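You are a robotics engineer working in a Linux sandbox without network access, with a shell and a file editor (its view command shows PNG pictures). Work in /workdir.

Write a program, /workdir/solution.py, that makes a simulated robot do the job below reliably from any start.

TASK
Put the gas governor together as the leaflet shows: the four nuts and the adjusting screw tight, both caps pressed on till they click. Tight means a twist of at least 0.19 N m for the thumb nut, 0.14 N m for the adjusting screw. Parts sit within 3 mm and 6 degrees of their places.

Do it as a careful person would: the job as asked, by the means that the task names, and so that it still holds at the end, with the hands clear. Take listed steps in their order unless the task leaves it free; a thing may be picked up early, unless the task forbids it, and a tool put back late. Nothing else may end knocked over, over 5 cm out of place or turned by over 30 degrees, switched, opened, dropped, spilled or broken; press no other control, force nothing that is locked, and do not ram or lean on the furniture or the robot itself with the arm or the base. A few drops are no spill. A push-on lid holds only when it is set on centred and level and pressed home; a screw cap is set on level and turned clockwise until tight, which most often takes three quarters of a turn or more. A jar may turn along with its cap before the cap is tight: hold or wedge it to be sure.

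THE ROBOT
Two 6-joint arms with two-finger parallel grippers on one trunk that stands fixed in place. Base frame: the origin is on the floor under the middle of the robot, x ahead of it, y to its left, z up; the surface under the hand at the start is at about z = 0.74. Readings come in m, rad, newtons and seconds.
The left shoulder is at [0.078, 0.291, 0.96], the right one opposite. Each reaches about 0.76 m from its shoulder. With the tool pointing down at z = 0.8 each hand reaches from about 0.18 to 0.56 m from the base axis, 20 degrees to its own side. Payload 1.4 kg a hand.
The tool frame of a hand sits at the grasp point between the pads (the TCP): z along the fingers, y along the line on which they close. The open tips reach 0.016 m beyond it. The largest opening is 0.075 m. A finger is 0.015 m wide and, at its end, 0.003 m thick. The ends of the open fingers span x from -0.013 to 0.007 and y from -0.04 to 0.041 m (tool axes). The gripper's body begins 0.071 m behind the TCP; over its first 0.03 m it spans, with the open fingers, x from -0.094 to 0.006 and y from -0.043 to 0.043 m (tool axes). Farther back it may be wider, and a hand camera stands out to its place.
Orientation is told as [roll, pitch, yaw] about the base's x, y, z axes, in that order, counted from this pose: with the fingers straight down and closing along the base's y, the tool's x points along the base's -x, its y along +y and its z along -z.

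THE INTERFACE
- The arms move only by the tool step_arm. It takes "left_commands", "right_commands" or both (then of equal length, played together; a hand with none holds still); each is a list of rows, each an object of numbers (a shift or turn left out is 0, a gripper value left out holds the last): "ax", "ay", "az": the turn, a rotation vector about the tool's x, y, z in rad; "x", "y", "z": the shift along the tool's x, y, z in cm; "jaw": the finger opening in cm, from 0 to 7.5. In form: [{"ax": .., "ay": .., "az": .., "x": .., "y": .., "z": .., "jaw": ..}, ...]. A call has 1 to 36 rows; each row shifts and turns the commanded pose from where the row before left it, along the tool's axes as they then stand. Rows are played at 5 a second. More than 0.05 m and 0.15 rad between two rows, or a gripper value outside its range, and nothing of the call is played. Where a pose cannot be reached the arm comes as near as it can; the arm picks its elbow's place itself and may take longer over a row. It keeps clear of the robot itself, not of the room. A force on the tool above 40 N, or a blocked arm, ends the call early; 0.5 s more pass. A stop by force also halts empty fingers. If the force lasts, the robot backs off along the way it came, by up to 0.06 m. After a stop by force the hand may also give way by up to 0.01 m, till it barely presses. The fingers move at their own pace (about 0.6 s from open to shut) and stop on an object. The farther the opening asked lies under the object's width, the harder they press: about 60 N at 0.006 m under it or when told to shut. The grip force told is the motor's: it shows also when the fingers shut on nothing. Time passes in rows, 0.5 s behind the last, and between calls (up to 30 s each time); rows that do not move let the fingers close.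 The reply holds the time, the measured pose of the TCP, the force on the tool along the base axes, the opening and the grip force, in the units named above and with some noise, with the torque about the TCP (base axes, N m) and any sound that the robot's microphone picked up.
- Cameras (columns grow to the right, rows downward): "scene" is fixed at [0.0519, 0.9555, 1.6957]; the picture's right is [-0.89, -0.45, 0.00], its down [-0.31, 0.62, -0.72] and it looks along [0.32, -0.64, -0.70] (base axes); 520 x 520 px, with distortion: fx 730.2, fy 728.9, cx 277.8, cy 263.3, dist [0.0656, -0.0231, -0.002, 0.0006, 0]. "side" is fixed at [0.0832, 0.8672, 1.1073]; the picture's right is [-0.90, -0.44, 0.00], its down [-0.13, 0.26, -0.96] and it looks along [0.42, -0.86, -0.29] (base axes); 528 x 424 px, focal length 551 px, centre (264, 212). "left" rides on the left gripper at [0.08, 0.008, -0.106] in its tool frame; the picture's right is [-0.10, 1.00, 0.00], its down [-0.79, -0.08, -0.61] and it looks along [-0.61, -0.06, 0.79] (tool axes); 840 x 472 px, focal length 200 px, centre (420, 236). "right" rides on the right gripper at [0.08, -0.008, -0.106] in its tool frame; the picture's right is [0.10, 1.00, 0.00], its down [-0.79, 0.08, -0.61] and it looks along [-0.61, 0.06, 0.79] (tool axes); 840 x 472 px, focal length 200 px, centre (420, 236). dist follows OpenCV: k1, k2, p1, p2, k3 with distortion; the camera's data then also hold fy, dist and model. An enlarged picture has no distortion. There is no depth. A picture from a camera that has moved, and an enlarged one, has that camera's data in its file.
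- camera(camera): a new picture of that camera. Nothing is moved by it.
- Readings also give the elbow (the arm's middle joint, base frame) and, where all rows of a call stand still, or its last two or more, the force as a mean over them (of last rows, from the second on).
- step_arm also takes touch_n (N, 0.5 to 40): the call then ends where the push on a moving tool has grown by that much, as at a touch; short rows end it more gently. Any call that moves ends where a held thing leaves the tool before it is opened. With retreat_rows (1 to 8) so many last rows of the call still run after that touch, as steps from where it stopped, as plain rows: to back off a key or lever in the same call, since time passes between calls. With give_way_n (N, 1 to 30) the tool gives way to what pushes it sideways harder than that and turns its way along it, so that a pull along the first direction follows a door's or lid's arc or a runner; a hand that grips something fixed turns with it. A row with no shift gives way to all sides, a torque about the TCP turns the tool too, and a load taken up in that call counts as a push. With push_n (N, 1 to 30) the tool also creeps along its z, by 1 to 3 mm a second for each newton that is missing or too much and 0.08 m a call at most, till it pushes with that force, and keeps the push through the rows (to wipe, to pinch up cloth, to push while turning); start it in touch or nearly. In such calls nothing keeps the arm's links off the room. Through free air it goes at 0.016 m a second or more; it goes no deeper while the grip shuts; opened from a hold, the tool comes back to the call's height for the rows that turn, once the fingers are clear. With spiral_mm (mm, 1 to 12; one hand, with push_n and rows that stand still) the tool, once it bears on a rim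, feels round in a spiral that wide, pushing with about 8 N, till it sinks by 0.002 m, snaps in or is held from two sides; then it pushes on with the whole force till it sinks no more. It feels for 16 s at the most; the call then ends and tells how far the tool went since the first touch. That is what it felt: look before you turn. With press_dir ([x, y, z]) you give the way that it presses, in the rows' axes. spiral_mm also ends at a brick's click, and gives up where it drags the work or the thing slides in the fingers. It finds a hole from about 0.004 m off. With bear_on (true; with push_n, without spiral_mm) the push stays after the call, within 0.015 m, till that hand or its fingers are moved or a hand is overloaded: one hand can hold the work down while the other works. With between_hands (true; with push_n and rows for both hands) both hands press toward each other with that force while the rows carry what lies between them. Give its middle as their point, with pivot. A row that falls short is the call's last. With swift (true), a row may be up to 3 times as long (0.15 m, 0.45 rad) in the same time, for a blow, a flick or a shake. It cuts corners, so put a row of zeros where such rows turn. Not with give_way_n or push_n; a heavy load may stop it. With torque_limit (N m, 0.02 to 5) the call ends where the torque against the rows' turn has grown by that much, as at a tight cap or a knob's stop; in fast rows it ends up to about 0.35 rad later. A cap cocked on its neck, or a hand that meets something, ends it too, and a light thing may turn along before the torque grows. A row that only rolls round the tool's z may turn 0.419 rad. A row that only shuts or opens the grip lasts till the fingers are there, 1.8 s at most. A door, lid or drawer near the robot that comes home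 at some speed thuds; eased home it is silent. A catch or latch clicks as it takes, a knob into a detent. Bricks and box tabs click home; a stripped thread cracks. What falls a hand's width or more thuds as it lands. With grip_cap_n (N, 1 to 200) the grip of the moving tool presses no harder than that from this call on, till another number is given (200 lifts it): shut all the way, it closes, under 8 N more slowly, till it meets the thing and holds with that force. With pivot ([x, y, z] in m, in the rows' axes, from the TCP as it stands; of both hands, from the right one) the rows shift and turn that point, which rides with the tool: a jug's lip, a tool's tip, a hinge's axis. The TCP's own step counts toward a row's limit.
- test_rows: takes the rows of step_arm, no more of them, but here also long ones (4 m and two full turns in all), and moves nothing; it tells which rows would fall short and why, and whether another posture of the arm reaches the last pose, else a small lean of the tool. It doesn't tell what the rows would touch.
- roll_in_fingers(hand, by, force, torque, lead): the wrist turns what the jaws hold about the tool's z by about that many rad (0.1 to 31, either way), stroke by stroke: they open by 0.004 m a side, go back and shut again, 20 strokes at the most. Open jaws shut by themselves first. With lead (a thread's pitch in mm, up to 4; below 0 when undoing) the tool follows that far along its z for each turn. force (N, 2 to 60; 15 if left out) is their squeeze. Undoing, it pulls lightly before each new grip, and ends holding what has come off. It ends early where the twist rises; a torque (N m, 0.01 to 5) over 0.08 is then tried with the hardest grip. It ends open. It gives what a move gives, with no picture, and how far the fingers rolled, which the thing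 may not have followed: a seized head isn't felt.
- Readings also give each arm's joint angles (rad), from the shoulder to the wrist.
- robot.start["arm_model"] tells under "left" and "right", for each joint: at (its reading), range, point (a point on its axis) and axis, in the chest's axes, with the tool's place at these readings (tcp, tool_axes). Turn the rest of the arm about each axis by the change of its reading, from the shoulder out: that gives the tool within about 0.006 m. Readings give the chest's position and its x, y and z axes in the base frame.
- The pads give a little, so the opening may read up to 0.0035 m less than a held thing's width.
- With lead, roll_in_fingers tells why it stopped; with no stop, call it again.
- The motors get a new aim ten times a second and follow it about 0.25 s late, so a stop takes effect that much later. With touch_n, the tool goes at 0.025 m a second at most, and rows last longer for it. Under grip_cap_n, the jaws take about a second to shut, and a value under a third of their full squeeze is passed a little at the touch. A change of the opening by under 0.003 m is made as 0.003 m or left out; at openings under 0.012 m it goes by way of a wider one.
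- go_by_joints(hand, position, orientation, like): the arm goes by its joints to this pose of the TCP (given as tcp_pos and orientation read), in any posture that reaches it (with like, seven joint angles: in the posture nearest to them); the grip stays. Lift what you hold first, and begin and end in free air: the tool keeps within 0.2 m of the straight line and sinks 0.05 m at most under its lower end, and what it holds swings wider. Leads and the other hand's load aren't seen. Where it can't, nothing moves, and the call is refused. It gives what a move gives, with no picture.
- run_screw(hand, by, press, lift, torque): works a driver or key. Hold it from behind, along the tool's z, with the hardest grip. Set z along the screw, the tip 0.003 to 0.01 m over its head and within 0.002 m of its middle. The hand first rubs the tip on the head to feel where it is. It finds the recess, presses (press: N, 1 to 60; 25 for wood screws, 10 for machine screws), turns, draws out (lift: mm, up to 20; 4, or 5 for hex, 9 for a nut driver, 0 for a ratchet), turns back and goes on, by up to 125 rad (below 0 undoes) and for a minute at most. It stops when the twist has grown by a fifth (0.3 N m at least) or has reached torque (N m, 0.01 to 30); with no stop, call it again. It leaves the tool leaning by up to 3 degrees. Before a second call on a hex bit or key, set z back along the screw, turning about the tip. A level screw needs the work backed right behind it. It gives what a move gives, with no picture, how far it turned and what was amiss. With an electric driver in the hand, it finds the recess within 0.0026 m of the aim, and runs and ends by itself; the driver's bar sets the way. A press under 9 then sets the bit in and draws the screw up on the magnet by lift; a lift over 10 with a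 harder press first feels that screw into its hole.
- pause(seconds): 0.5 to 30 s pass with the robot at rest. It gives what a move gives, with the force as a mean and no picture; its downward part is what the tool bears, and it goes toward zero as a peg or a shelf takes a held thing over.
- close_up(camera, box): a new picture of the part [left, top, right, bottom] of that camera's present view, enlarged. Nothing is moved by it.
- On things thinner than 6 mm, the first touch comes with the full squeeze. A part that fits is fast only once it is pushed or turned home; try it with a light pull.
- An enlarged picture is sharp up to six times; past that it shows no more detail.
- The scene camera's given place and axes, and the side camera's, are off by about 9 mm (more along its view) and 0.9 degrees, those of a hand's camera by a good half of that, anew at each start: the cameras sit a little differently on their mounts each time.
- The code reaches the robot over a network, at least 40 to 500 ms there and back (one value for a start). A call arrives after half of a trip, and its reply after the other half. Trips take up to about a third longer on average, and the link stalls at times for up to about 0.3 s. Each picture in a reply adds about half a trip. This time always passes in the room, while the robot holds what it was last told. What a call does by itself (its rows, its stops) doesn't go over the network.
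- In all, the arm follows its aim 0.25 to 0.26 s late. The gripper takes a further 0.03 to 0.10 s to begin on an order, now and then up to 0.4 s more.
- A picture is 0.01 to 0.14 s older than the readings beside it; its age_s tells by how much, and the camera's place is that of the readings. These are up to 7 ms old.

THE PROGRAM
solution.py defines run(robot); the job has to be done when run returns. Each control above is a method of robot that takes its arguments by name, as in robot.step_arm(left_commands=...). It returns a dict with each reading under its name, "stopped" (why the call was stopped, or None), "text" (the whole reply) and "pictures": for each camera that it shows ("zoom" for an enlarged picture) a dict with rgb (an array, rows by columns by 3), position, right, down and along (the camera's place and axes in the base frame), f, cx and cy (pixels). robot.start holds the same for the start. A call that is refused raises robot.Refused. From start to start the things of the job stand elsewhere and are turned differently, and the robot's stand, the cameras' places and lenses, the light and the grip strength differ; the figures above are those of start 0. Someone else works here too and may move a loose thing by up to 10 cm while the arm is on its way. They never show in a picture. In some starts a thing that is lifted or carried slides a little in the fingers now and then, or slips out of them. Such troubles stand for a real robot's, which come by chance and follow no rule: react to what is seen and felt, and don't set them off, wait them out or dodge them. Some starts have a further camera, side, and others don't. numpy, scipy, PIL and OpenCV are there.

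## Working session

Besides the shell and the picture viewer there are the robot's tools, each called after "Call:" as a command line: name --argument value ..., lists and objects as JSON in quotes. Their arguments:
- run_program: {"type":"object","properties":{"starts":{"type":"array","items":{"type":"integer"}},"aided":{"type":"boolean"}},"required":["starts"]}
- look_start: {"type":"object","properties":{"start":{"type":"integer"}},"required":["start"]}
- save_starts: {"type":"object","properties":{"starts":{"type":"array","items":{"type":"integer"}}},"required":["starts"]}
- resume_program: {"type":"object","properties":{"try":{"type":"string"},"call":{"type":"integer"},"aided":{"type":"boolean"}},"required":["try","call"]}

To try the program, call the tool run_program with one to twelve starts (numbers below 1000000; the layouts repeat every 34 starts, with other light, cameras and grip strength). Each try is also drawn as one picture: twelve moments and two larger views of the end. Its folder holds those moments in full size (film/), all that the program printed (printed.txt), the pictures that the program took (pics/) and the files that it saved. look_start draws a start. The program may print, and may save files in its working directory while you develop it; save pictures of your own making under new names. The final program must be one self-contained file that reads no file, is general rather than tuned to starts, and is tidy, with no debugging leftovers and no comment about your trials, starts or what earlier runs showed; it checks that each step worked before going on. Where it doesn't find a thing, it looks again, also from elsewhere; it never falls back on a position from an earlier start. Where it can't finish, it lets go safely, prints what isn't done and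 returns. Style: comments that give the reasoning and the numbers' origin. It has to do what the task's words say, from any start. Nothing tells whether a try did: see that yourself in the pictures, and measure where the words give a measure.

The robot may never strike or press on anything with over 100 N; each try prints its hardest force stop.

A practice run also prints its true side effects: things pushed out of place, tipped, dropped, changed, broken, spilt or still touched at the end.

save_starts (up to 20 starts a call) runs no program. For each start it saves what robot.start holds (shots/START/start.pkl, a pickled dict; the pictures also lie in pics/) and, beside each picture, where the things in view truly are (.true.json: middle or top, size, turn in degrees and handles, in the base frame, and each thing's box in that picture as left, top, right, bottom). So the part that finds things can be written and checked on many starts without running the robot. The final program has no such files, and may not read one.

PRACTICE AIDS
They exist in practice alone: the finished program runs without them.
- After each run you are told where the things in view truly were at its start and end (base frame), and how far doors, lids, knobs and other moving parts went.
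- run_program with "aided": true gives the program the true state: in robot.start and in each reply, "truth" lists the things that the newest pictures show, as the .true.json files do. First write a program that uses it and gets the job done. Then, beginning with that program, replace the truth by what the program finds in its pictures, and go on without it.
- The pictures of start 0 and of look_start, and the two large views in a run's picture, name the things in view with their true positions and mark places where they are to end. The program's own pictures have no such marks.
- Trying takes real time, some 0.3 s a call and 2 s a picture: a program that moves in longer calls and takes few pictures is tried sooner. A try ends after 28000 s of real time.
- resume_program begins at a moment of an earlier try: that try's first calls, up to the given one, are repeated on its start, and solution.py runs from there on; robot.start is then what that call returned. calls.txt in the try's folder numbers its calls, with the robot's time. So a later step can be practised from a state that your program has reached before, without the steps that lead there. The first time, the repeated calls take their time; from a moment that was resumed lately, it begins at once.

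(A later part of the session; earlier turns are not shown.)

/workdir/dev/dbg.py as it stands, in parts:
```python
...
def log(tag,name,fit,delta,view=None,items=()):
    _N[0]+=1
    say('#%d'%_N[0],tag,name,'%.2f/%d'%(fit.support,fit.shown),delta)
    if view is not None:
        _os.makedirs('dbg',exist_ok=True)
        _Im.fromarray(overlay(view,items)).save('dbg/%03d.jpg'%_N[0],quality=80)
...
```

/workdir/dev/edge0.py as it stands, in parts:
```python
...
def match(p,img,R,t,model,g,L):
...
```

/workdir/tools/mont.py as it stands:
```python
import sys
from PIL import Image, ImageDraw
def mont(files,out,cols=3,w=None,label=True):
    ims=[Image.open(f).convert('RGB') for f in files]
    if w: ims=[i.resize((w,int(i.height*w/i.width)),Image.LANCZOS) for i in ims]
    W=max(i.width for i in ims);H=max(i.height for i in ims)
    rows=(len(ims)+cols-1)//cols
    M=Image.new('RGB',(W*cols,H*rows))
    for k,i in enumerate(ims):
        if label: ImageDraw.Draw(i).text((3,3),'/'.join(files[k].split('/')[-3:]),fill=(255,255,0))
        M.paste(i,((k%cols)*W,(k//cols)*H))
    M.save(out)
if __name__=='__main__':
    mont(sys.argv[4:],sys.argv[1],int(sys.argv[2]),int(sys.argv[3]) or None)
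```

```bash
cd /workdir; for s in 0 1 2 4; do echo "== $s"; grep -E "^(TOPPLE|TRUE|RIGHT|TROUBLE|NO|shift|  STOP|  >>)" runs/045_start$s/log.txt | cut -c1-130; done
```

```text
== 0
TOPPLE thumb nut 1
shift thumb nut [452.13  -1.23] [ 360.34 -105.72] 0 77 right 46
TRUE toppled thumb nut 90 (90, array([ 0.50, -1.50, -1.60]))
TOPPLE valve spindle 1
shift valve spindle [405.92 410.25] [430.37 421.69] 0 77 left -31
TRUE toppled valve spindle 105 (105, array([ 0.10, -2.30,  0.70]))
TOPPLE spring button 1
shift spring button [373.49 139.93] [401.74 157.18] 0 77 left -31
TRUE toppled spring button 90 (90, array([-1.10,  0.50,  0.20]))
RIGHT thumb nut 90 427.8
shift thumb nut [ 360.03 -110.41] [ 363.76 -110.77] 90 13 right -31
TRUE righted thumb nut (0, array([-0.50, -0.50, -2.00]))
RIGHT valve spindle 105 498.1
shift valve spindle [426.57 426.05] [424.26 440.30] 105 28 left 46
TRUE righted valve spindle (0, array([ 1.70, -3.10,  0.00]))
RIGHT spring button 90 569.4
shift spring button [400.52 157.92] [396.04 161.33] 90 13 left 46
TRUE righted spring button (0, array([0.50, 2.50, 1.00]))
TOPPLE adjusting screw 2
shift adjusting screw [354.41 -38.13] [357.97 -44.21] 0 77 left -31
TRUE toppled adjusting screw 98 (99, array([ 0.40,  5.30, -1.80]))
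shift adjusting screw [354.70 -42.62] [334.06 -34.45] 98 175 right 46
TROUBLE in toppling the adjusting screw is not in the fingers
TOPPLE dust cap 1
shift dust cap [ 370.39 -223.87] [ 377.82 -227.06] 0 77 right -31
TRUE toppled dust cap 90 (90, array([5.20, 2.60, 4.40]))
TOPPLE test point cap 2
shift test point cap [480.23 478.17] [417.42 524.67] 0 77 left -31
TRUE toppled test point cap 90 (90, array([ 2.00, -3.10, -0.10]))
shift test point cap [419.73 524.78] [417.62 524.79] 90 90 left 0
NO WAY
RIGHT adjusting screw 98 888.4
shift adjusting screw [357.22 -36.98] [347.52 -38.73] 98 21 left 46
TROUBLE the adjusting screw is not in the fingers
RIGHT adjusting screw 98 961.0
shift adjusting screw [351.55 -31.74] [347.52 -38.73] 98 21 left 46
TROUBLE the adjusting screw is not in the fingers
NOT FOUND adjusting screw
RIGHT dust cap 90 1040.4
shift dust cap [ 384.53 -227.02] [ 381.60 -227.42] 90 13 right 46
TRUE righted dust cap (0, array([ 1.30,  0.30, -0.50]))
RIGHT test point cap 90 1110.6
shift test point cap [418.10 522.28] [409.42 521.94] 90 13 left 46
  >> t1146 the left forearm leant on something, up to 10 N
  >> t1148 the left forearm leant on something, up to 11 N
  >> t1149 the left forearm leant on something, up to 4 N
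TRUE righted test point cap (0, array([ 3.80, -3.20, -1.10]))
== 1
TOPPLE test point cap 1
shift test point cap [487.73 342.75] [468.49 331.36] 0 77 left 46
TRUE toppled test point cap 90 (90, array([ 2.30,  1.10, -2.40]))
TOPPLE adjusting screw 1
shift adjusting screw [332.87 -98.50] [344.76 -87.72] 0 77 right -31
TRUE toppled adjusting screw 98 (99, array([2.80, 1.70, 4.20]))
TOPPLE filter ring 1
shift filter ring [528.01 103.22] [362.28  44.62] 0 77 left -31
TRUE toppled filter ring 90 (90, array([-2.40,  3.00, -2.30]))
RIGHT test point cap 90 485.3
shift test point cap [473.62 330.00] [467.98 324.88] 90 13 left -31
TRUE righted test point cap (0, array([ 0.90, -0.10, -0.60]))
RIGHT adjusting screw 98 562.6
shift adjusting screw [350.01 -89.43] [350.69 -90.57] 98 21 right 46
TROUBLE the adjusting screw is not in the fingers
RIGHT adjusting screw 98 665.3
shift adjusting screw [342.84 -92.42] [350.69 -90.57] 98 21 right 46
TROUBLE the adjusting screw is not in the fingers
  >> t691 heard: thud
RIGHT adjusting screw 180 764.6
shift adjusting screw [ 286.63 -130.56] [ 313.34 -135.20] 180 103 right -31
TROUBLE the adjusting screw is not in the fingers
RIGHT filter ring 90 789.0
shift filter ring [338.97  66.63] [332.73  52.07] 90 13 right -31
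  >> t794 heard: thud
TRUE righted filter ring (180, array([ 0.20,  1.30, -1.00]))
TOPPLE dust cap 2
shift dust cap [661.66 116.36] [322.97 -40.32] 0 77 left 46
TRUE toppled dust cap 90 (90, array([ 2.00,  1.90, -2.00]))
shift dust cap [322.73 -40.42] [316.96 -34.98] 90 167 right 46
TRUE toppled dust cap 180 (180, array([-0.10, -1.50, -1.00]))
TOPPLE thumb nut 1
shift thumb nut [433.49  33.98] [329.44 388.04] 0 77 left 46
TROUBLE in toppling the thumb nut is not where it was
TOPPLE valve spindle 1
shift valve spindle [353.81 289.88] [365.20 310.12] 0 77 left -31
TRUE toppled valve spindle 105 (105, array([-1.80, -1.20, -0.50]))
RIGHT dust cap 180 1179.4
shift dust cap [328.85 -36.29] [346.33 -41.69] 180 103 right 46
shift dust cap [354.37 -44.54] [347.76 -37.05] 90 13 right -31
TROUBLE the dust cap is not where it was
RIGHT dust cap 180 1338.8
shift dust cap [357.94 -26.20] [355.07 -43.63] 180 103 right -31
shift dust cap [353.92 -45.24] [348.01 -32.70] 90 13 left -31
TRUE righted dust cap (180, array([-0.30, -1.50, -3.30]))
RIGHT thumb nut 0 1474.1
TRUE righted thumb nut (0, array([-0.90, -0.10, -1.30]))
RIGHT valve spindle 105 1520.8
shift valve spindle [364.66 308.99] [375.32 310.34] 105 28 left 46
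TRUE righted valve spindle (0, array([ 0.80,  1.00, -0.20]))
== 2
TOPPLE test point cap 1
shift test point cap [401.47 504.17] [403.67 506.30] 0 77 left -31
TRUE toppled test point cap 90 (90, array([-2.20, -0.00, -0.60]))
TOPPLE adjusting screw 1
shift adjusting screw [ 393.76 -222.25] [263.44 -23.84] 0 77 left 46
TRUE toppled adjusting screw 98 (99, array([3.20, 0.60, 2.90]))
TOPPLE filter ring 1
shift filter ring [255.25 111.47] [281.58  85.33] 0 77 left -31
TRUE toppled filter ring 90 (90, array([ 1.30,  1.50, -1.50]))
RIGHT test point cap 90 413.2
shift test point cap [295.27 -30.05] [284.36 -27.02] 90 90 left 0
TROUBLE the test point cap has moved
RIGHT test point cap 90 428.1
shift test point cap [283.63 -19.75] [284.36 -27.02] 90 90 left 0
TROUBLE the test point cap has moved
RIGHT test point cap 90 438.8
shift test point cap [291.85 -11.67] [284.53 -12.14] 90 90 left 0
TROUBLE the test point cap has moved
NOT FOUND adjusting screw
NOT FOUND adjusting screw
NOT FOUND adjusting screw
RIGHT filter ring 90 619.5
shift filter ring [283.00  86.27] [292.71  82.47] 90 13 left 46
TRUE righted filter ring (0, array([ 1.90,  0.30, -1.00]))
TOPPLE dust cap 2
shift dust cap [ 407.46 -146.20] [ 421.96 -134.53] 0 77 right -31
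TRUE toppled dust cap 90 (90, array([8.30, 1.70, 4.90]))
shift dust cap [ 420.00 -134.02] [ 437.36 -134.58] 90 90 right 0
NO WAY
TOPPLE thumb nut 1
shift thumb nut [292.40 249.25] [356.32 279.56] 0 77 left -31
TRUE toppled thumb nut 90 (90, array([-0.30,  0.40, -0.70]))
TOPPLE valve spindle 1
shift valve spindle [379.02 209.55] [385.47 198.63] 0 77 left -31
TRUE toppled valve spindle 105 (105, array([-0.50, -0.10, -0.50]))
RIGHT dust cap 90 953.6
shift dust cap [ 441.57 -139.35] [ 439.61 -136.99] 90 13 right 46
TRUE righted dust cap (0, array([ 2.30,  0.40, -1.40]))
RIGHT thumb nut 90 1018.9
shift thumb nut [357.86 277.73] [350.49 281.38] 90 13 left 46
TRUE righted thumb nut (0, array([ 1.10, -0.30, -0.10]))
RIGHT valve spindle 105 1084.7
shift valve spindle [385.13 198.04] [369.67 195.79] 105 28 left 46
TRUE righted valve spindle (0, array([ 1.70,  0.10, -0.60]))
== 4
TOPPLE spring 1
shift spring [357.33 446.95] [366.56 453.28] 0 77 left -31
TRUE toppled spring 90 (90, array([ 0.70, -1.90,  1.30]))
TOPPLE spring button 2
shift spring button [249.71 312.27] [275.34 497.30] 0 77 left -31
TRUE toppled spring button 90 (90, array([ 2.10, -1.80, -0.50]))
shift spring button [275.41 495.28] [275.73 491.52] 90 167 left -31
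TRUE toppled spring button 180 (180, array([ 2.30, -1.30, -0.30]))
TOPPLE test point cap 1
shift test point cap [379.80 381.58] [388.48 387.25] 0 77 left -31
TRUE toppled test point cap 90 (90, array([ 0.80, -0.20,  2.20]))
RIGHT spring 90 382.0
shift spring [336.56 440.78] [331.22 443.01] 90 13 left -31
TRUE righted spring (180, array([ 0.70, -0.90,  0.20]))
RIGHT spring button 180 443.4
shift spring button [275.29 488.90] [271.84 483.41] 180 103 left -31
shift spring button [270.38 483.66] [274.27 488.48] 90 13 left -31
TRUE righted spring button (0, array([ 2.60, -2.20, -0.10]))
RIGHT test point cap 90 535.6
shift test point cap [390.00 388.31] [396.01 386.75] 90 13 left 46
TRUE righted test point cap (0, array([ 1.40, -0.50, -0.80]))
TOPPLE adjusting screw 1
shift adjusting screw [621.66 -52.56] [ 455.99 -167.14] 0 77 right 46
TROUBLE in toppling a move was refused (row 1 steps farther than a row can; nothing moved)
TOPPLE filter ring 1
shift filter ring [551.43 287.08] [485.48 419.34] 0 77 left -31
TRUE toppled filter ring 90 (90, array([ 0.00, -1.80,  0.90]))
TOPPLE dust cap 2
shift dust cap [432.40 125.14] [421.63 108.85] 0 77 left -31
TRUE toppled dust cap 90 (90, array([-0.90,  2.30,  0.20]))
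shift dust cap [418.85 105.50] [436.84  93.51] 90 90 left 0
NO WAY
```

```bash
cd /workdir; for s in 6 7 10 13; do echo "== $s"; grep -E "^(TOPPLE|TRUE|RIGHT|TROUBLE|NO|shift|  STOP|  >>)" runs/045_start$s/log.txt | cut -c1-130; done
```

```text
== 6
TOPPLE dust cap 2
shift dust cap [ 490.96 -320.58] [ 498.15 -305.15] 0 77 right -31
TRUE toppled dust cap 90 (90, array([0.50, 4.10, 2.60]))
shift dust cap [ 497.97 -305.23] [ 498.50 -305.16] 90 90 right 0
NO WAY
TOPPLE thumb nut 1
shift thumb nut [408.31 -39.45] [400.08 -46.21] 0 77 right -31
TRUE toppled thumb nut 90 (90, array([0.30, 3.40, 1.00]))
TOPPLE valve spindle 1
shift valve spindle [536.23 339.31] [416.38 326.60] 0 77 left -31
TRUE toppled valve spindle 105 (105, array([ 0.00, -0.70,  1.90]))
RIGHT dust cap 90 398.2
shift dust cap [ 498.27 -308.75] [ 485.85 -302.08] 90 13 right 46
TRUE righted dust cap (0, array([-3.40,  4.70, -1.20]))
RIGHT thumb nut 90 468.4
shift thumb nut [406.97 -47.66] [363.99 -18.94] 90 13 left -31
TRUE righted thumb nut (0, array([ 0.70,  6.30, -1.60]))
RIGHT valve spindle 105 541.0
shift valve spindle [414.35 325.24] [402.73 318.15] 105 28 left 46
TRUE righted valve spindle (0, array([ 0.10, -0.50,  0.20]))
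TOPPLE spring button 1
shift spring button [471.47 307.56] [483.21 302.91] 0 77 left 46
TRUE toppled spring button 90 (90, array([ 1.50, -0.20,  0.40]))
TOPPLE adjusting screw 2
shift adjusting screw [664.22 -68.21] [ 398.35 -106.71] 0 77 right 46
TRUE toppled adjusting screw 98 (99, array([-1.30,  1.30,  1.30]))
shift adjusting screw [401.30 -99.95] [395.30 -96.05] 98 175 right 46
TRUE toppled adjusting screw 180 (180, array([-1.40,  2.00, -0.00]))
TOPPLE dust cap 1
shift dust cap [ 485.36 -311.74] [ 498.15 -305.15] 0 77 right -31
TRUE toppled dust cap 90 (90, array([0.10, 5.00, 2.70]))
RIGHT spring button 90 823.1
shift spring button [491.04 304.93] [483.31 309.96] 90 13 left -31
TRUE righted spring button (0, array([ 0.00, -1.20,  2.00]))
RIGHT adjusting screw 180 894.5
shift adjusting screw [ 401.46 -100.97] [391.65 -83.29] 180 103 right 46
TROUBLE the adjusting screw is not in the fingers
  >> t919 heard: thud
RIGHT adjusting screw 0 966.4
TRUE righted adjusting screw (0, array([ 0.20,  3.60, -0.90]))
RIGHT dust cap 90 994.5
shift dust cap [ 501.98 -304.80] [ 485.85 -302.08] 90 13 right 46
TRUE righted dust cap (0, array([-2.60,  4.40, -1.10]))
== 7
TOPPLE spring button 1
shift spring button [396.88  72.00] [354.09  33.94] 0 77 right 46
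TRUE toppled spring button 90 (90, array([ 4.70, -2.50, -4.90]))
TOPPLE adjusting screw 2
shift adjusting screw [355.53 -48.39] [350.72 -37.84] 0 77 right -31
TRUE toppled adjusting screw 98 (99, array([ 8.60, -1.50,  1.80]))
shift adjusting screw [352.27 -42.16] [318.99 -35.41] 98 175 left 46
TROUBLE in toppling the adjusting screw is not in the fingers
TOPPLE dust cap 1
shift dust cap [ 279.46 -169.73] [ 312.82 -144.42] 0 77 right -31
TRUE toppled dust cap 90 (90, array([12.30, -0.10,  3.80]))
  >> t356 heard: thud
RIGHT spring button 90 398.1
shift spring button [356.26  31.28] [349.21  23.51] 90 13 left 46
TRUE righted spring button (0, array([ 4.90,  3.40, -2.00]))
RIGHT adjusting screw 98 467.7
shift adjusting screw [265.22 470.00] [280.35 501.16] 98 98 left 0
TROUBLE the adjusting screw is not in the fingers
RIGHT adjusting screw 98 552.7
shift adjusting screw [264.19 470.36] [280.35 501.16] 98 98 left 0
TROUBLE the adjusting screw is not in the fingers
RIGHT adjusting screw 98 637.0
shift adjusting screw [263.63 470.97] [280.35 501.16] 98 98 left 0
TROUBLE the adjusting screw is not in the fingers
RIGHT dust cap 90 658.1
shift dust cap [ 314.62 -146.62] [ 322.59 -138.41] 90 13 right 46
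TRUE righted dust cap (0, array([ 9.10,  0.90, -1.00]))
TOPPLE test point cap 2
shift test point cap [307.56 344.18] [357.53 344.49] 0 77 left -31
TROUBLE in toppling the test point cap has moved
TOPPLE valve spindle 1
shift valve spindle [458.35  61.68] [443.47  74.12] 0 77 left -31
TROUBLE in toppling the valve spindle is not where it was
TOPPLE thumb nut 2
shift thumb nut [450.68 -82.33] [428.88 -89.99] 0 77 right -31
TRUE toppled thumb nut 90 (90, array([9.80, 2.30, 2.60]))
shift thumb nut [433.25 -95.16] [428.98 -89.86] 90 90 right 0
NO WAY
  >> t856 heard: thud
RIGHT test point cap 0 904.8
TRUE righted test point cap (0, array([ 1.40, -0.60,  0.20]))
RIGHT valve spindle 0 939.5
TRUE righted valve spindle (0, array([ 3.30,  2.80, -2.10]))
RIGHT thumb nut 90 975.8
shift thumb nut [430.38 -90.53] [424.65 -93.58] 90 13 right 46
TROUBLE the thumb nut is not where it was
RIGHT thumb nut 0 1088.1
TRUE righted thumb nut (0, array([ 5.00,  1.80, -3.50]))
== 10
TOPPLE test point cap 2
shift test point cap [561.61 279.88] [478.54 203.02] 0 77 left -31
TRUE toppled test point cap 90 (90, array([-0.30,  0.40,  1.40]))
shift test point cap [480.09 202.62] [478.77 202.97] 90 90 left 0
NO WAY
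TOPPLE valve spindle 1
shift valve spindle [535.04 136.55] [415.85 215.02] 0 77 left -31
TRUE toppled valve spindle 105 (104, array([0.30, 0.50, 1.50]))
TOPPLE thumb nut 2
shift thumb nut [ 395.27 -181.22] [ 400.99 -182.94] 0 77 right -31
TRUE toppled thumb nut 90 (90, array([2.60, 2.90, 3.00]))
shift thumb nut [ 401.46 -179.58] [ 396.38 -184.53] 90 167 right -31
TRUE toppled thumb nut 180 None
RIGHT test point cap 90 429.8
shift test point cap [478.62 204.39] [456.16 161.66] 90 13 left 46
TRUE righted test point cap None
RIGHT valve spindle 105 495.4
shift valve spindle [417.38 215.83] [403.72 225.54] 105 28 left 46
TRUE righted valve spindle None
RIGHT thumb nut 0 559.7
shift thumb nut [634.51 239.77] [350.00 280.00] 0 0 left 30
TROUBLE the thumb nut has moved
RIGHT thumb nut 0 567.1
shift thumb nut [618.12 240.59] [350.00 280.00] 0 0 left 30
TROUBLE the thumb nut has moved
RIGHT thumb nut 0 578.3
TROUBLE the thumb nut could not be brought within reach
TOPPLE spring 1
shift spring [613.88 240.64] [333.94 274.20] 0 77 left 46
TRUE toppled spring 90 None
TOPPLE spring button 2
shift spring button [283.32 129.03] [293.72 123.71] 0 77 left -31
TRUE toppled spring button 90 None
shift spring button [297.76 126.74] [288.37  85.45] 90 167 right 46
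TROUBLE in toppling a move was refused (row 1 steps farther than a row can; nothing moved)
TOPPLE test point cap 1
shift test point cap [458.17 162.71] [463.27 157.07] 0 77 left -31
TRUE toppled test point cap 90 None
== 13
TOPPLE spring button 1
shift spring button [281.57 371.39] [309.34 450.88] 0 77 left -31
TRUE toppled spring button 90 (90, array([ 0.90, -1.50, -0.50]))
TOPPLE adjusting screw 2
shift adjusting screw [625.66 152.27] [358.40 194.76] 0 77 left 46
TROUBLE in toppling a move was refused (row 1 steps farther than a row can; nothing moved)
TOPPLE dust cap 1
shift dust cap [ 555.70 -170.30] [ 469.58 -213.15] 0 77 right 46
TRUE toppled dust cap 90 (90, array([ 0.30, -1.50, -2.30]))
```

```bash
cd /workdir; cat > tools/post.py <<'E'
import sys,re,glob
for f in sorted(glob.glob(f'/workdir/runs/{sys.argv[1]}_start*/log.txt')):
    print('==',f.split('/')[-2]);cur=[]
    for l in open(f):
        if l.startswith('  posture'):
            m=re.match(r'  posture (.*) (\d+) (\S+)/(\d+)',l);cur.append((float(m.group(3)),m.group(1).replace('spring button','button').replace('test point cap','tpc').replace('adjusting ','').replace('thumb ','').replace('valve ','').replace('filter ','').replace(' cap',''),m.group(2),m.group(4)))
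        elif ' examine ' in l and cur:
            cur.sort(reverse=True)
            print(l.split(' examine ')[0],l.split(' examine ')[1].split('[')[0],[round(float(x)) for x in l.split('[')[1].split()[:2]],' '.join('%s%s:%.2f/%s'%(c[1],c[2],c[0],c[3]) for c in cur[:4]));cur=[]
E
python3 tools/post.py 045
```

```text
== 045_start0
#46 test point cap 0.25/84  [238, -400] spindle105:0.22/125 nut90:0.19/89 button90:0.19/116 button180:0.17/89
#47 thumb nut 0.52/89  [360, -110] nut90:0.52/89 button90:0.31/93 nut180:0.27/78 spindle0:0.18/177
#48 spring button 0.72/116  [401, 158] button90:0.72/116 button180:0.26/90 spindle105:0.18/137 button0:0.18/132
#49 valve spindle 0.55/173  [427, 426] spindle105:0.55/173 button0:0.19/132 spindle0:0.17/179 nut0:0.16/156
#102 dust cap 0.75/144  [385, -227] dust90:0.75/144 screw98:0.22/158 tpc90:0.18/63 nut0:0.14/156
#103 adjusting screw 0.46/127  [357, -37] screw98:0.46/127 tpc180:0.42/60 tpc90:0.39/76 tpc0:0.29/84
#104 test point cap 0.69/74  [418, 522] tpc90:0.69/74 tpc180:0.30/61 tpc0:0.26/85 button0:0.13/133
#107 adjusting screw 0.47/126  [352, -32] screw98:0.47/126 button0:0.33/132 tpc0:0.30/84 nut0:0.29/156
#110 adjusting screw 0.44/127  [350, -28] screw98:0.44/127 tpc0:0.30/84 button0:0.27/133 nut0:0.26/155
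== 045_start1
#47 adjusting screw 0.58/158  [350, -89] screw98:0.58/158 tpc90:0.46/73 tpc180:0.42/60 tpc0:0.34/85
#48 filter ring 0.58/112  [339, 67] ring90:0.58/112 tpc90:0.26/63 tpc180:0.20/60 ring0:0.15/167
#49 dust cap 0.76/70  [662, 116] screw0:0.88/12 ring0:0.12/130 tpc90:0.00/0 tpc180:0.00/0
#50 test point cap 0.56/62  [474, 330] tpc90:0.56/62 tpc180:0.22/61 tpc0:0.22/85 screw0:0.09/174
#63 spring 0.69/63  [400, 415] screw180:0.25/87 screw98:0.24/113 tpc0:0.23/27 ring0:0.17/147
#64 dust cap 0.71/137  [661, 118] screw180:0.63/23 screw0:0.51/21 tpc0:0.47/26 screw98:0.32/61
#65 adjusting screw 0.57/158  [343, -92] screw98:0.57/158 tpc0:0.35/85 screw180:0.20/105 screw0:0.17/174
#68 spring 0.64/115  [399, 414] screw180:0.24/83 screw98:0.21/109 tpc0:0.16/25 ring0:0.16/147
#69 dust cap 0.77/78  [662, 115] screw180:0.54/15 tpc0:0.49/15 screw0:0.48/25 screw98:0.33/47
#70 adjusting screw 0.70/102  [287, -131] screw180:0.70/102 ring0:0.26/166 screw98:0.23/142 screw0:0.22/174
#100 adjusting screw 0.60/158  [363, -118] screw98:0.60/158 nut90:0.35/95 nut180:0.30/78 tpc0:0.26/84
#101 dust cap 0.72/106  [329, -36] dust180:0.72/106 dust0:0.55/162 nut90:0.28/91 ring0:0.27/167
#102 thumb nut 0.55/156  [478, 65] nut0:0.55/156 nut180:0.45/87 screw0:0.24/175 nut90:0.20/93
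#103 valve spindle 0.18/123  [352, 293] tpc0:0.18/84 spindle105:0.18/123 spindle0:0.12/177 screw0:0.12/174
#104 spring 0.68/76  [398, 414] screw0:0.24/77 spindle0:0.22/151 tpc0:0.20/24 spindle105:0.19/80
#105 valve spindle 0.20/125  [351, 292] spindle105:0.20/125 tpc0:0.17/85 spindle0:0.12/178 screw0:0.12/174
#106 spring 0.71/80  [398, 414] spindle0:0.20/147 screw0:0.19/94 tpc0:0.18/24 spindle105:0.17/83
#118 spring 0.72/70  [399, 414] spindle0:0.25/124 tpc0:0.17/24 spindle105:0.17/79 ring0:0.17/146
#119 valve spindle 0.52/143  [365, 309] spindle105:0.52/143 tpc0:0.18/85 dust180:0.16/107 dust90:0.15/144
#120 dust cap 0.85/106  [358, -26] dust180:0.85/106 dust0:0.83/162 tpc0:0.17/84 ring0:0.15/166
== 045_start10
#56 thumb nut 0.62/55  [635, 240] nut180:0.70/29 nut0:0.62/55 nut90:0.60/47 spindle105:0.18/78
#57 valve spindle 0.51/173  [417, 216] spindle105:0.51/173 tpc90:0.40/73 tpc180:0.25/61 spindle0:0.19/180
#58 test point cap 0.60/74  [479, 204] tpc90:0.60/74 tpc180:0.33/60 tpc0:0.23/84 nut0:0.15/156
== 045_start13
== 045_start2
#45 adjusting screw 0.43/142  [273, -18] screw98:0.43/142 tpc90:0.31/74 tpc0:0.31/85 tpc180:0.29/61
#46 test point cap 0.45/76  [295, -30] tpc90:0.45/76 screw98:0.44/126 tpc180:0.42/60 tpc0:0.37/84
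#47 filter ring 0.58/87  [283, 86] ring90:0.58/87 screw98:0.33/156 screw180:0.22/91 ring0:0.17/165
#48 spring 0.69/112  [417, 311] screw180:0.30/92 screw98:0.24/108 screw0:0.23/91 tpc0:0.17/25
#49 test point cap 0.21/85  [397, 506] tpc0:0.21/85 screw98:0.17/150 screw180:0.13/105 screw0:0.10/174
#50 adjusting screw 0.44/138  [273, -17] screw98:0.44/138 tpc0:0.29/73 screw180:0.18/100 screw0:0.14/164
#51 spring button 0.54/57  [427, 312] screw0:0.29/94 screw180:0.28/66 tpc0:0.22/29 screw98:0.22/110
#52 test point cap 0.22/85  [398, 506] tpc0:0.22/85 screw98:0.15/155 screw180:0.13/105 screw0:0.10/174
#62 spring 0.70/127  [418, 311] screw0:0.27/93 screw180:0.26/64 tpc0:0.22/31 ring0:0.20/141
#63 test point cap 0.22/85  [397, 506] tpc0:0.22/85 screw98:0.17/138 screw180:0.11/105 screw0:0.10/174
#64 adjusting screw 0.26/156  [694, -40] screw98:0.26/156 tpc0:0.23/80 screw180:0.15/133 screw0:0.13/176
#65 spring button 0.50/49  [426, 311] screw0:0.24/92 screw180:0.21/74 screw98:0.20/113 tpc0:0.19/28
#66 test point cap 0.21/85  [397, 506] tpc0:0.21/85 screw98:0.17/142 screw180:0.14/104 screw0:0.09/174
#67 spring button 0.68/46  [426, 312] screw180:0.27/72 screw0:0.25/85 screw98:0.23/108 ring0:0.19/142
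#68 test point cap 0.23/85  [397, 506] tpc0:0.23/85 screw98:0.17/155 screw180:0.13/106 screw0:0.11/174
#99 dust cap 0.80/144  [442, -139] dust90:0.80/144 screw98:0.22/159 spindle105:0.21/172 nut90:0.19/89
#100 valve spindle 0.53/172  [385, 198] spindle105:0.53/172 nut90:0.22/127 screw98:0.18/126 tpc0:0.16/84
#101 thumb nut 0.49/134  [358, 278] nut90:0.49/134 tpc0:0.25/84 nut180:0.24/73 spindle0:0.20/177
#102 spring 0.71/111  [418, 311] nut0:0.49/61 screw180:0.28/84 screw0:0.25/95 tpc0:0.22/28
#103 test point cap 0.22/85  [397, 506] tpc0:0.22/85 screw98:0.16/142 spindle0:0.14/178 screw180:0.13/105
#104 spring 0.71/135  [418, 311] nut0:0.47/57 spindle0:0.36/92 screw180:0.32/74 tpc0:0.29/28
#105 test point cap 0.20/85  [397, 506] tpc0:0.20/85 screw98:0.16/142 screw180:0.13/105 spindle0:0.12/178
== 045_start4
#50 spring 0.43/137  [730, 84] spring90:0.43/137 tpc90:0.39/73 button90:0.29/116 tpc180:0.27/71
#51 spring 0.22/137  [166, 383] spring90:0.22/137 tpc90:0.16/74 button90:0.13/115 button180:0.12/89
#52 test point cap 0.73/77  [390, 388] tpc90:0.73/77 tpc180:0.29/62 tpc0:0.23/85 spring90:0.20/137
#53 spring 0.55/103  [337, 441] spring90:0.55/103 button90:0.40/118 button180:0.28/94 spring0:0.24/137
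#54 valve spindle 0.80/140  [551, 474] button90:0.33/69 tpc0:0.32/29 spring0:0.18/111 button180:0.16/63
#55 spring button 0.78/90  [275, 489] button180:0.78/90 button0:0.51/132 spring0:0.37/136 tpc0:0.31/84
== 045_start6
#49 dust cap 0.77/144  [498, -309] dust90:0.77/144 spindle105:0.21/172 nut90:0.20/89 nut180:0.15/80
#50 valve spindle 0.34/69  [668, -65] nut180:0.76/18 spindle105:0.34/69 spindle0:0.31/103 nut90:0.30/88
#51 adjusting screw 0.81/94  [664, -66] nut180:0.65/20 nut0:0.60/41 spindle105:0.38/63 nut90:0.35/69
#52 thumb nut 0.48/134  [407, -48] nut90:0.48/134 nut180:0.28/78 nut0:0.19/156 spindle0:0.17/175
#53 valve spindle 0.54/172  [414, 325] spindle105:0.54/172 spindle0:0.17/177 nut0:0.11/156 dust0:0.08/162
#104 spring button 0.54/93  [491, 305] button90:0.54/93 screw98:0.15/126 button180:0.15/91 screw180:0.11/104
#105 adjusting screw 0.69/105  [402, -101] screw180:0.69/105 screw0:0.27/174 button0:0.24/133 screw98:0.22/140
#106 dust cap 0.24/140  [768, -157] dust90:0.24/140 dust180:0.19/126 spindle0:0.15/174 dust0:0.15/156
#107 dust cap 0.76/144  [502, -305] dust90:0.76/144 nut0:0.13/156 dust180:0.13/106 dust0:0.12/162
#120 adjusting screw 0.78/176  [315, -162] screw0:0.78/176 button0:0.63/133 screw180:0.48/105 nut0:0.47/156
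== 045_start7
#49 adjusting screw 0.59/156  [265, 470] screw98:0.59/156 button90:0.42/115 button180:0.25/89 button0:0.22/131
#50 spring button 0.70/115  [356, 31] button90:0.70/115 button180:0.19/91 button0:0.18/133 screw0:0.10/175
#51 dust cap 0.78/144  [315, -147] dust90:0.78/144 dust180:0.13/106 dust0:0.13/162 button0:0.12/133
#64 dust cap 0.14/157  [738, -225] dust0:0.14/157 screw180:0.12/134 screw98:0.10/126 button0:0.09/122
#65 adjusting screw 0.15/110  [719, -190] screw98:0.15/110 dust0:0.14/157 screw0:0.09/177 screw180:0.08/135
#66 adjusting screw 0.16/109  [773, -192] screw98:0.16/109 dust0:0.15/154 button0:0.11/121 screw180:0.10/141
#67 adjusting screw 0.15/160  [800, -150] screw98:0.15/160 screw180:0.14/139 dust0:0.14/152 screw0:0.09/173
#68 adjusting screw 0.56/156  [264, 470] screw98:0.56/156 button0:0.27/132 screw180:0.20/92 screw0:0.18/175
#71 adjusting screw 0.14/112  [702, -189] screw98:0.14/112 dust0:0.13/159 screw180:0.09/134 screw0:0.08/177
#72 adjusting screw 0.16/110  [745, -187] screw98:0.16/110 screw180:0.09/135 screw0:0.09/177 dust0:0.08/154
#73 adjusting screw 0.56/156  [264, 471] screw98:0.56/156 screw0:0.22/176 button0:0.22/131 screw180:0.20/91
#101 adjusting screw 0.55/152  [264, 444] screw98:0.55/152 tpc90:0.50/73 tpc180:0.30/60 tpc0:0.30/84
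#102 test point cap 0.80/85  [303, 346] tpc0:0.80/85 tpc180:0.75/61 tpc90:0.27/61 nut90:0.19/96
#103 valve spindle 0.70/178  [458, 62] spindle0:0.70/178 button0:0.42/133 nut90:0.34/127 nut180:0.26/84
#104 thumb nut 0.50/133  [430, -91] nut90:0.50/133 tpc0:0.27/84 nut180:0.26/76 nut0:0.18/156
#122 thumb nut 0.75/156  [511, -55] nut0:0.75/156 nut180:0.49/94 button0:0.45/133 nut90:0.25/92
```

```bash
cd /workdir; python3 tools/mont.py /tmp/m.png 3 600 runs/045_start1/dbg/101.jpg runs/045_start1/dbg/120.jpg runs/045_start1/dbg/103.jpg runs/045_start0/dbg/103.jpg runs/045_start0/dbg/047.jpg runs/045_start0/dbg/049.jpg runs/045_start2/dbg/045.jpg runs/045_start10/dbg/056.jpg runs/045_start4/dbg/050.jpg
```

```text
(no output)
```

View /tmp/m.png

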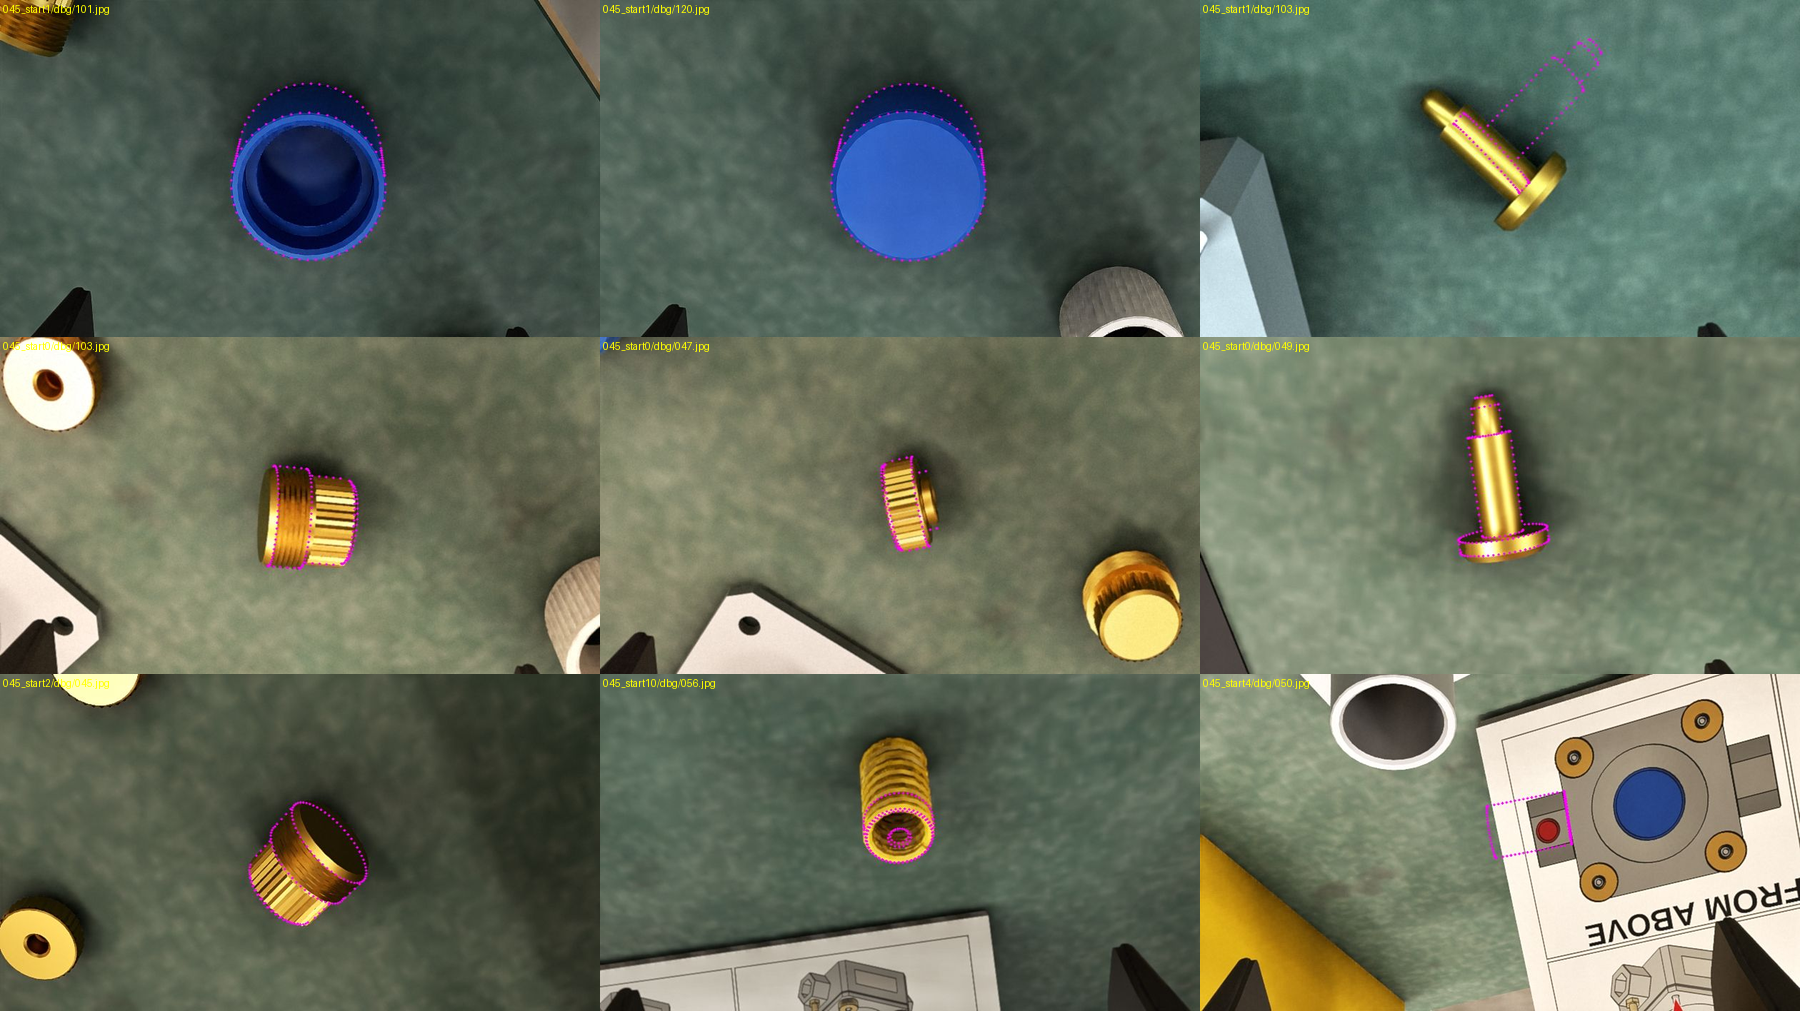

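```bash
cd /workdir; grep -l "leant" runs/*/log.txt; grep -h -B12 -A3 "leant" runs/045_start0/log.txt | cut -c1-150 | head -40; grep -h -B6 " shut " runs/042_start{0,1,2}/log.txt | grep -A6 "observe diaphragm" | grep shut | cut -c1-120 | head
```

```text
runs/045_start0/log.txt
t1105 r lower p [ 375.92 -236.37  767.21] F [ 0.30 -0.70  0.10] w42.0 g23 stopped in row 9 (right hand): the force on the tool changed
t1106 r lower p [ 375.72 -236.67  767.31] F [-0.90  0.00  0.00] w42.0 g23 stopped in row 2 (right hand): the force on the tool changed
#120 observe dust cap 0.65/161 [-0.34  0.54  0.02]
TRUE righted dust cap (0, array([ 1.30,  0.30, -0.50]))
RIGHT test point cap 90 1110.6
shift test point cap [418.10 522.28] [409.42 521.94] 90 13 left 46
#121 observe test point cap 0.76/84 [ 1.07 -0.00  0.06]
#122 observe test point cap 0.76/84 [0.01 0.28 0.38]
t1126 l lower p [404.06 512.57 758.44] F [ 0.30  0.30 -1.20] w27.0 g0 
t1131 l shut p [404.14 513.05 757.64] F [0.00 0.00 0.40] w14.3 g23 
#123 inspect test point cap 0.78/67 [ 0.02  0.19  0.33 -0.77  0.79 -0.75]
#124 inspect test point cap 0.83/67 [ 0.31 -0.06 -0.21  0.24  0.45  0.22]
  >> t1146 the left forearm leant on something, up to 10 N
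t1146 l lower p [412.62 532.04 763.44] F [0.50 0.90 0.10] w14.1 g23 stopped in row 8 (left hand): the force on the tool changed 
  >> t1148 the left forearm leant on something, up to 11 N
t1148 l lower p [414.02 534.25 761.55] F [-1.80 -1.50  0.10] w14.1 g22 stopped in row 8 (left hand): the force on the tool changed 
  >> t1149 the left forearm leant on something, up to 4 N
t1149 l lower p [415.03 535.06 762.26] F [-0.60 -1.20  0.80] w14.1 g23 stopped in row 3 (left hand): the force on the tool changed 
#125 observe test point cap 0.80/83 [-0.72  2.09  1.02]
#126 observe test point cap 0.65/85 [0.34 1.82 0.05]
t433 l shut p [503.13 299.12 759.33] F [4.50 0.20 0.40] w21.8 g15 
t415 l shut p [517.55 473.63 762.52] F [-1.70 -0.20 -0.60] w26.2 g2 
t459 l shut p [518.15 365.82 759.85] F [-4.30 -1.40 -0.10] w24.3 g3 
```

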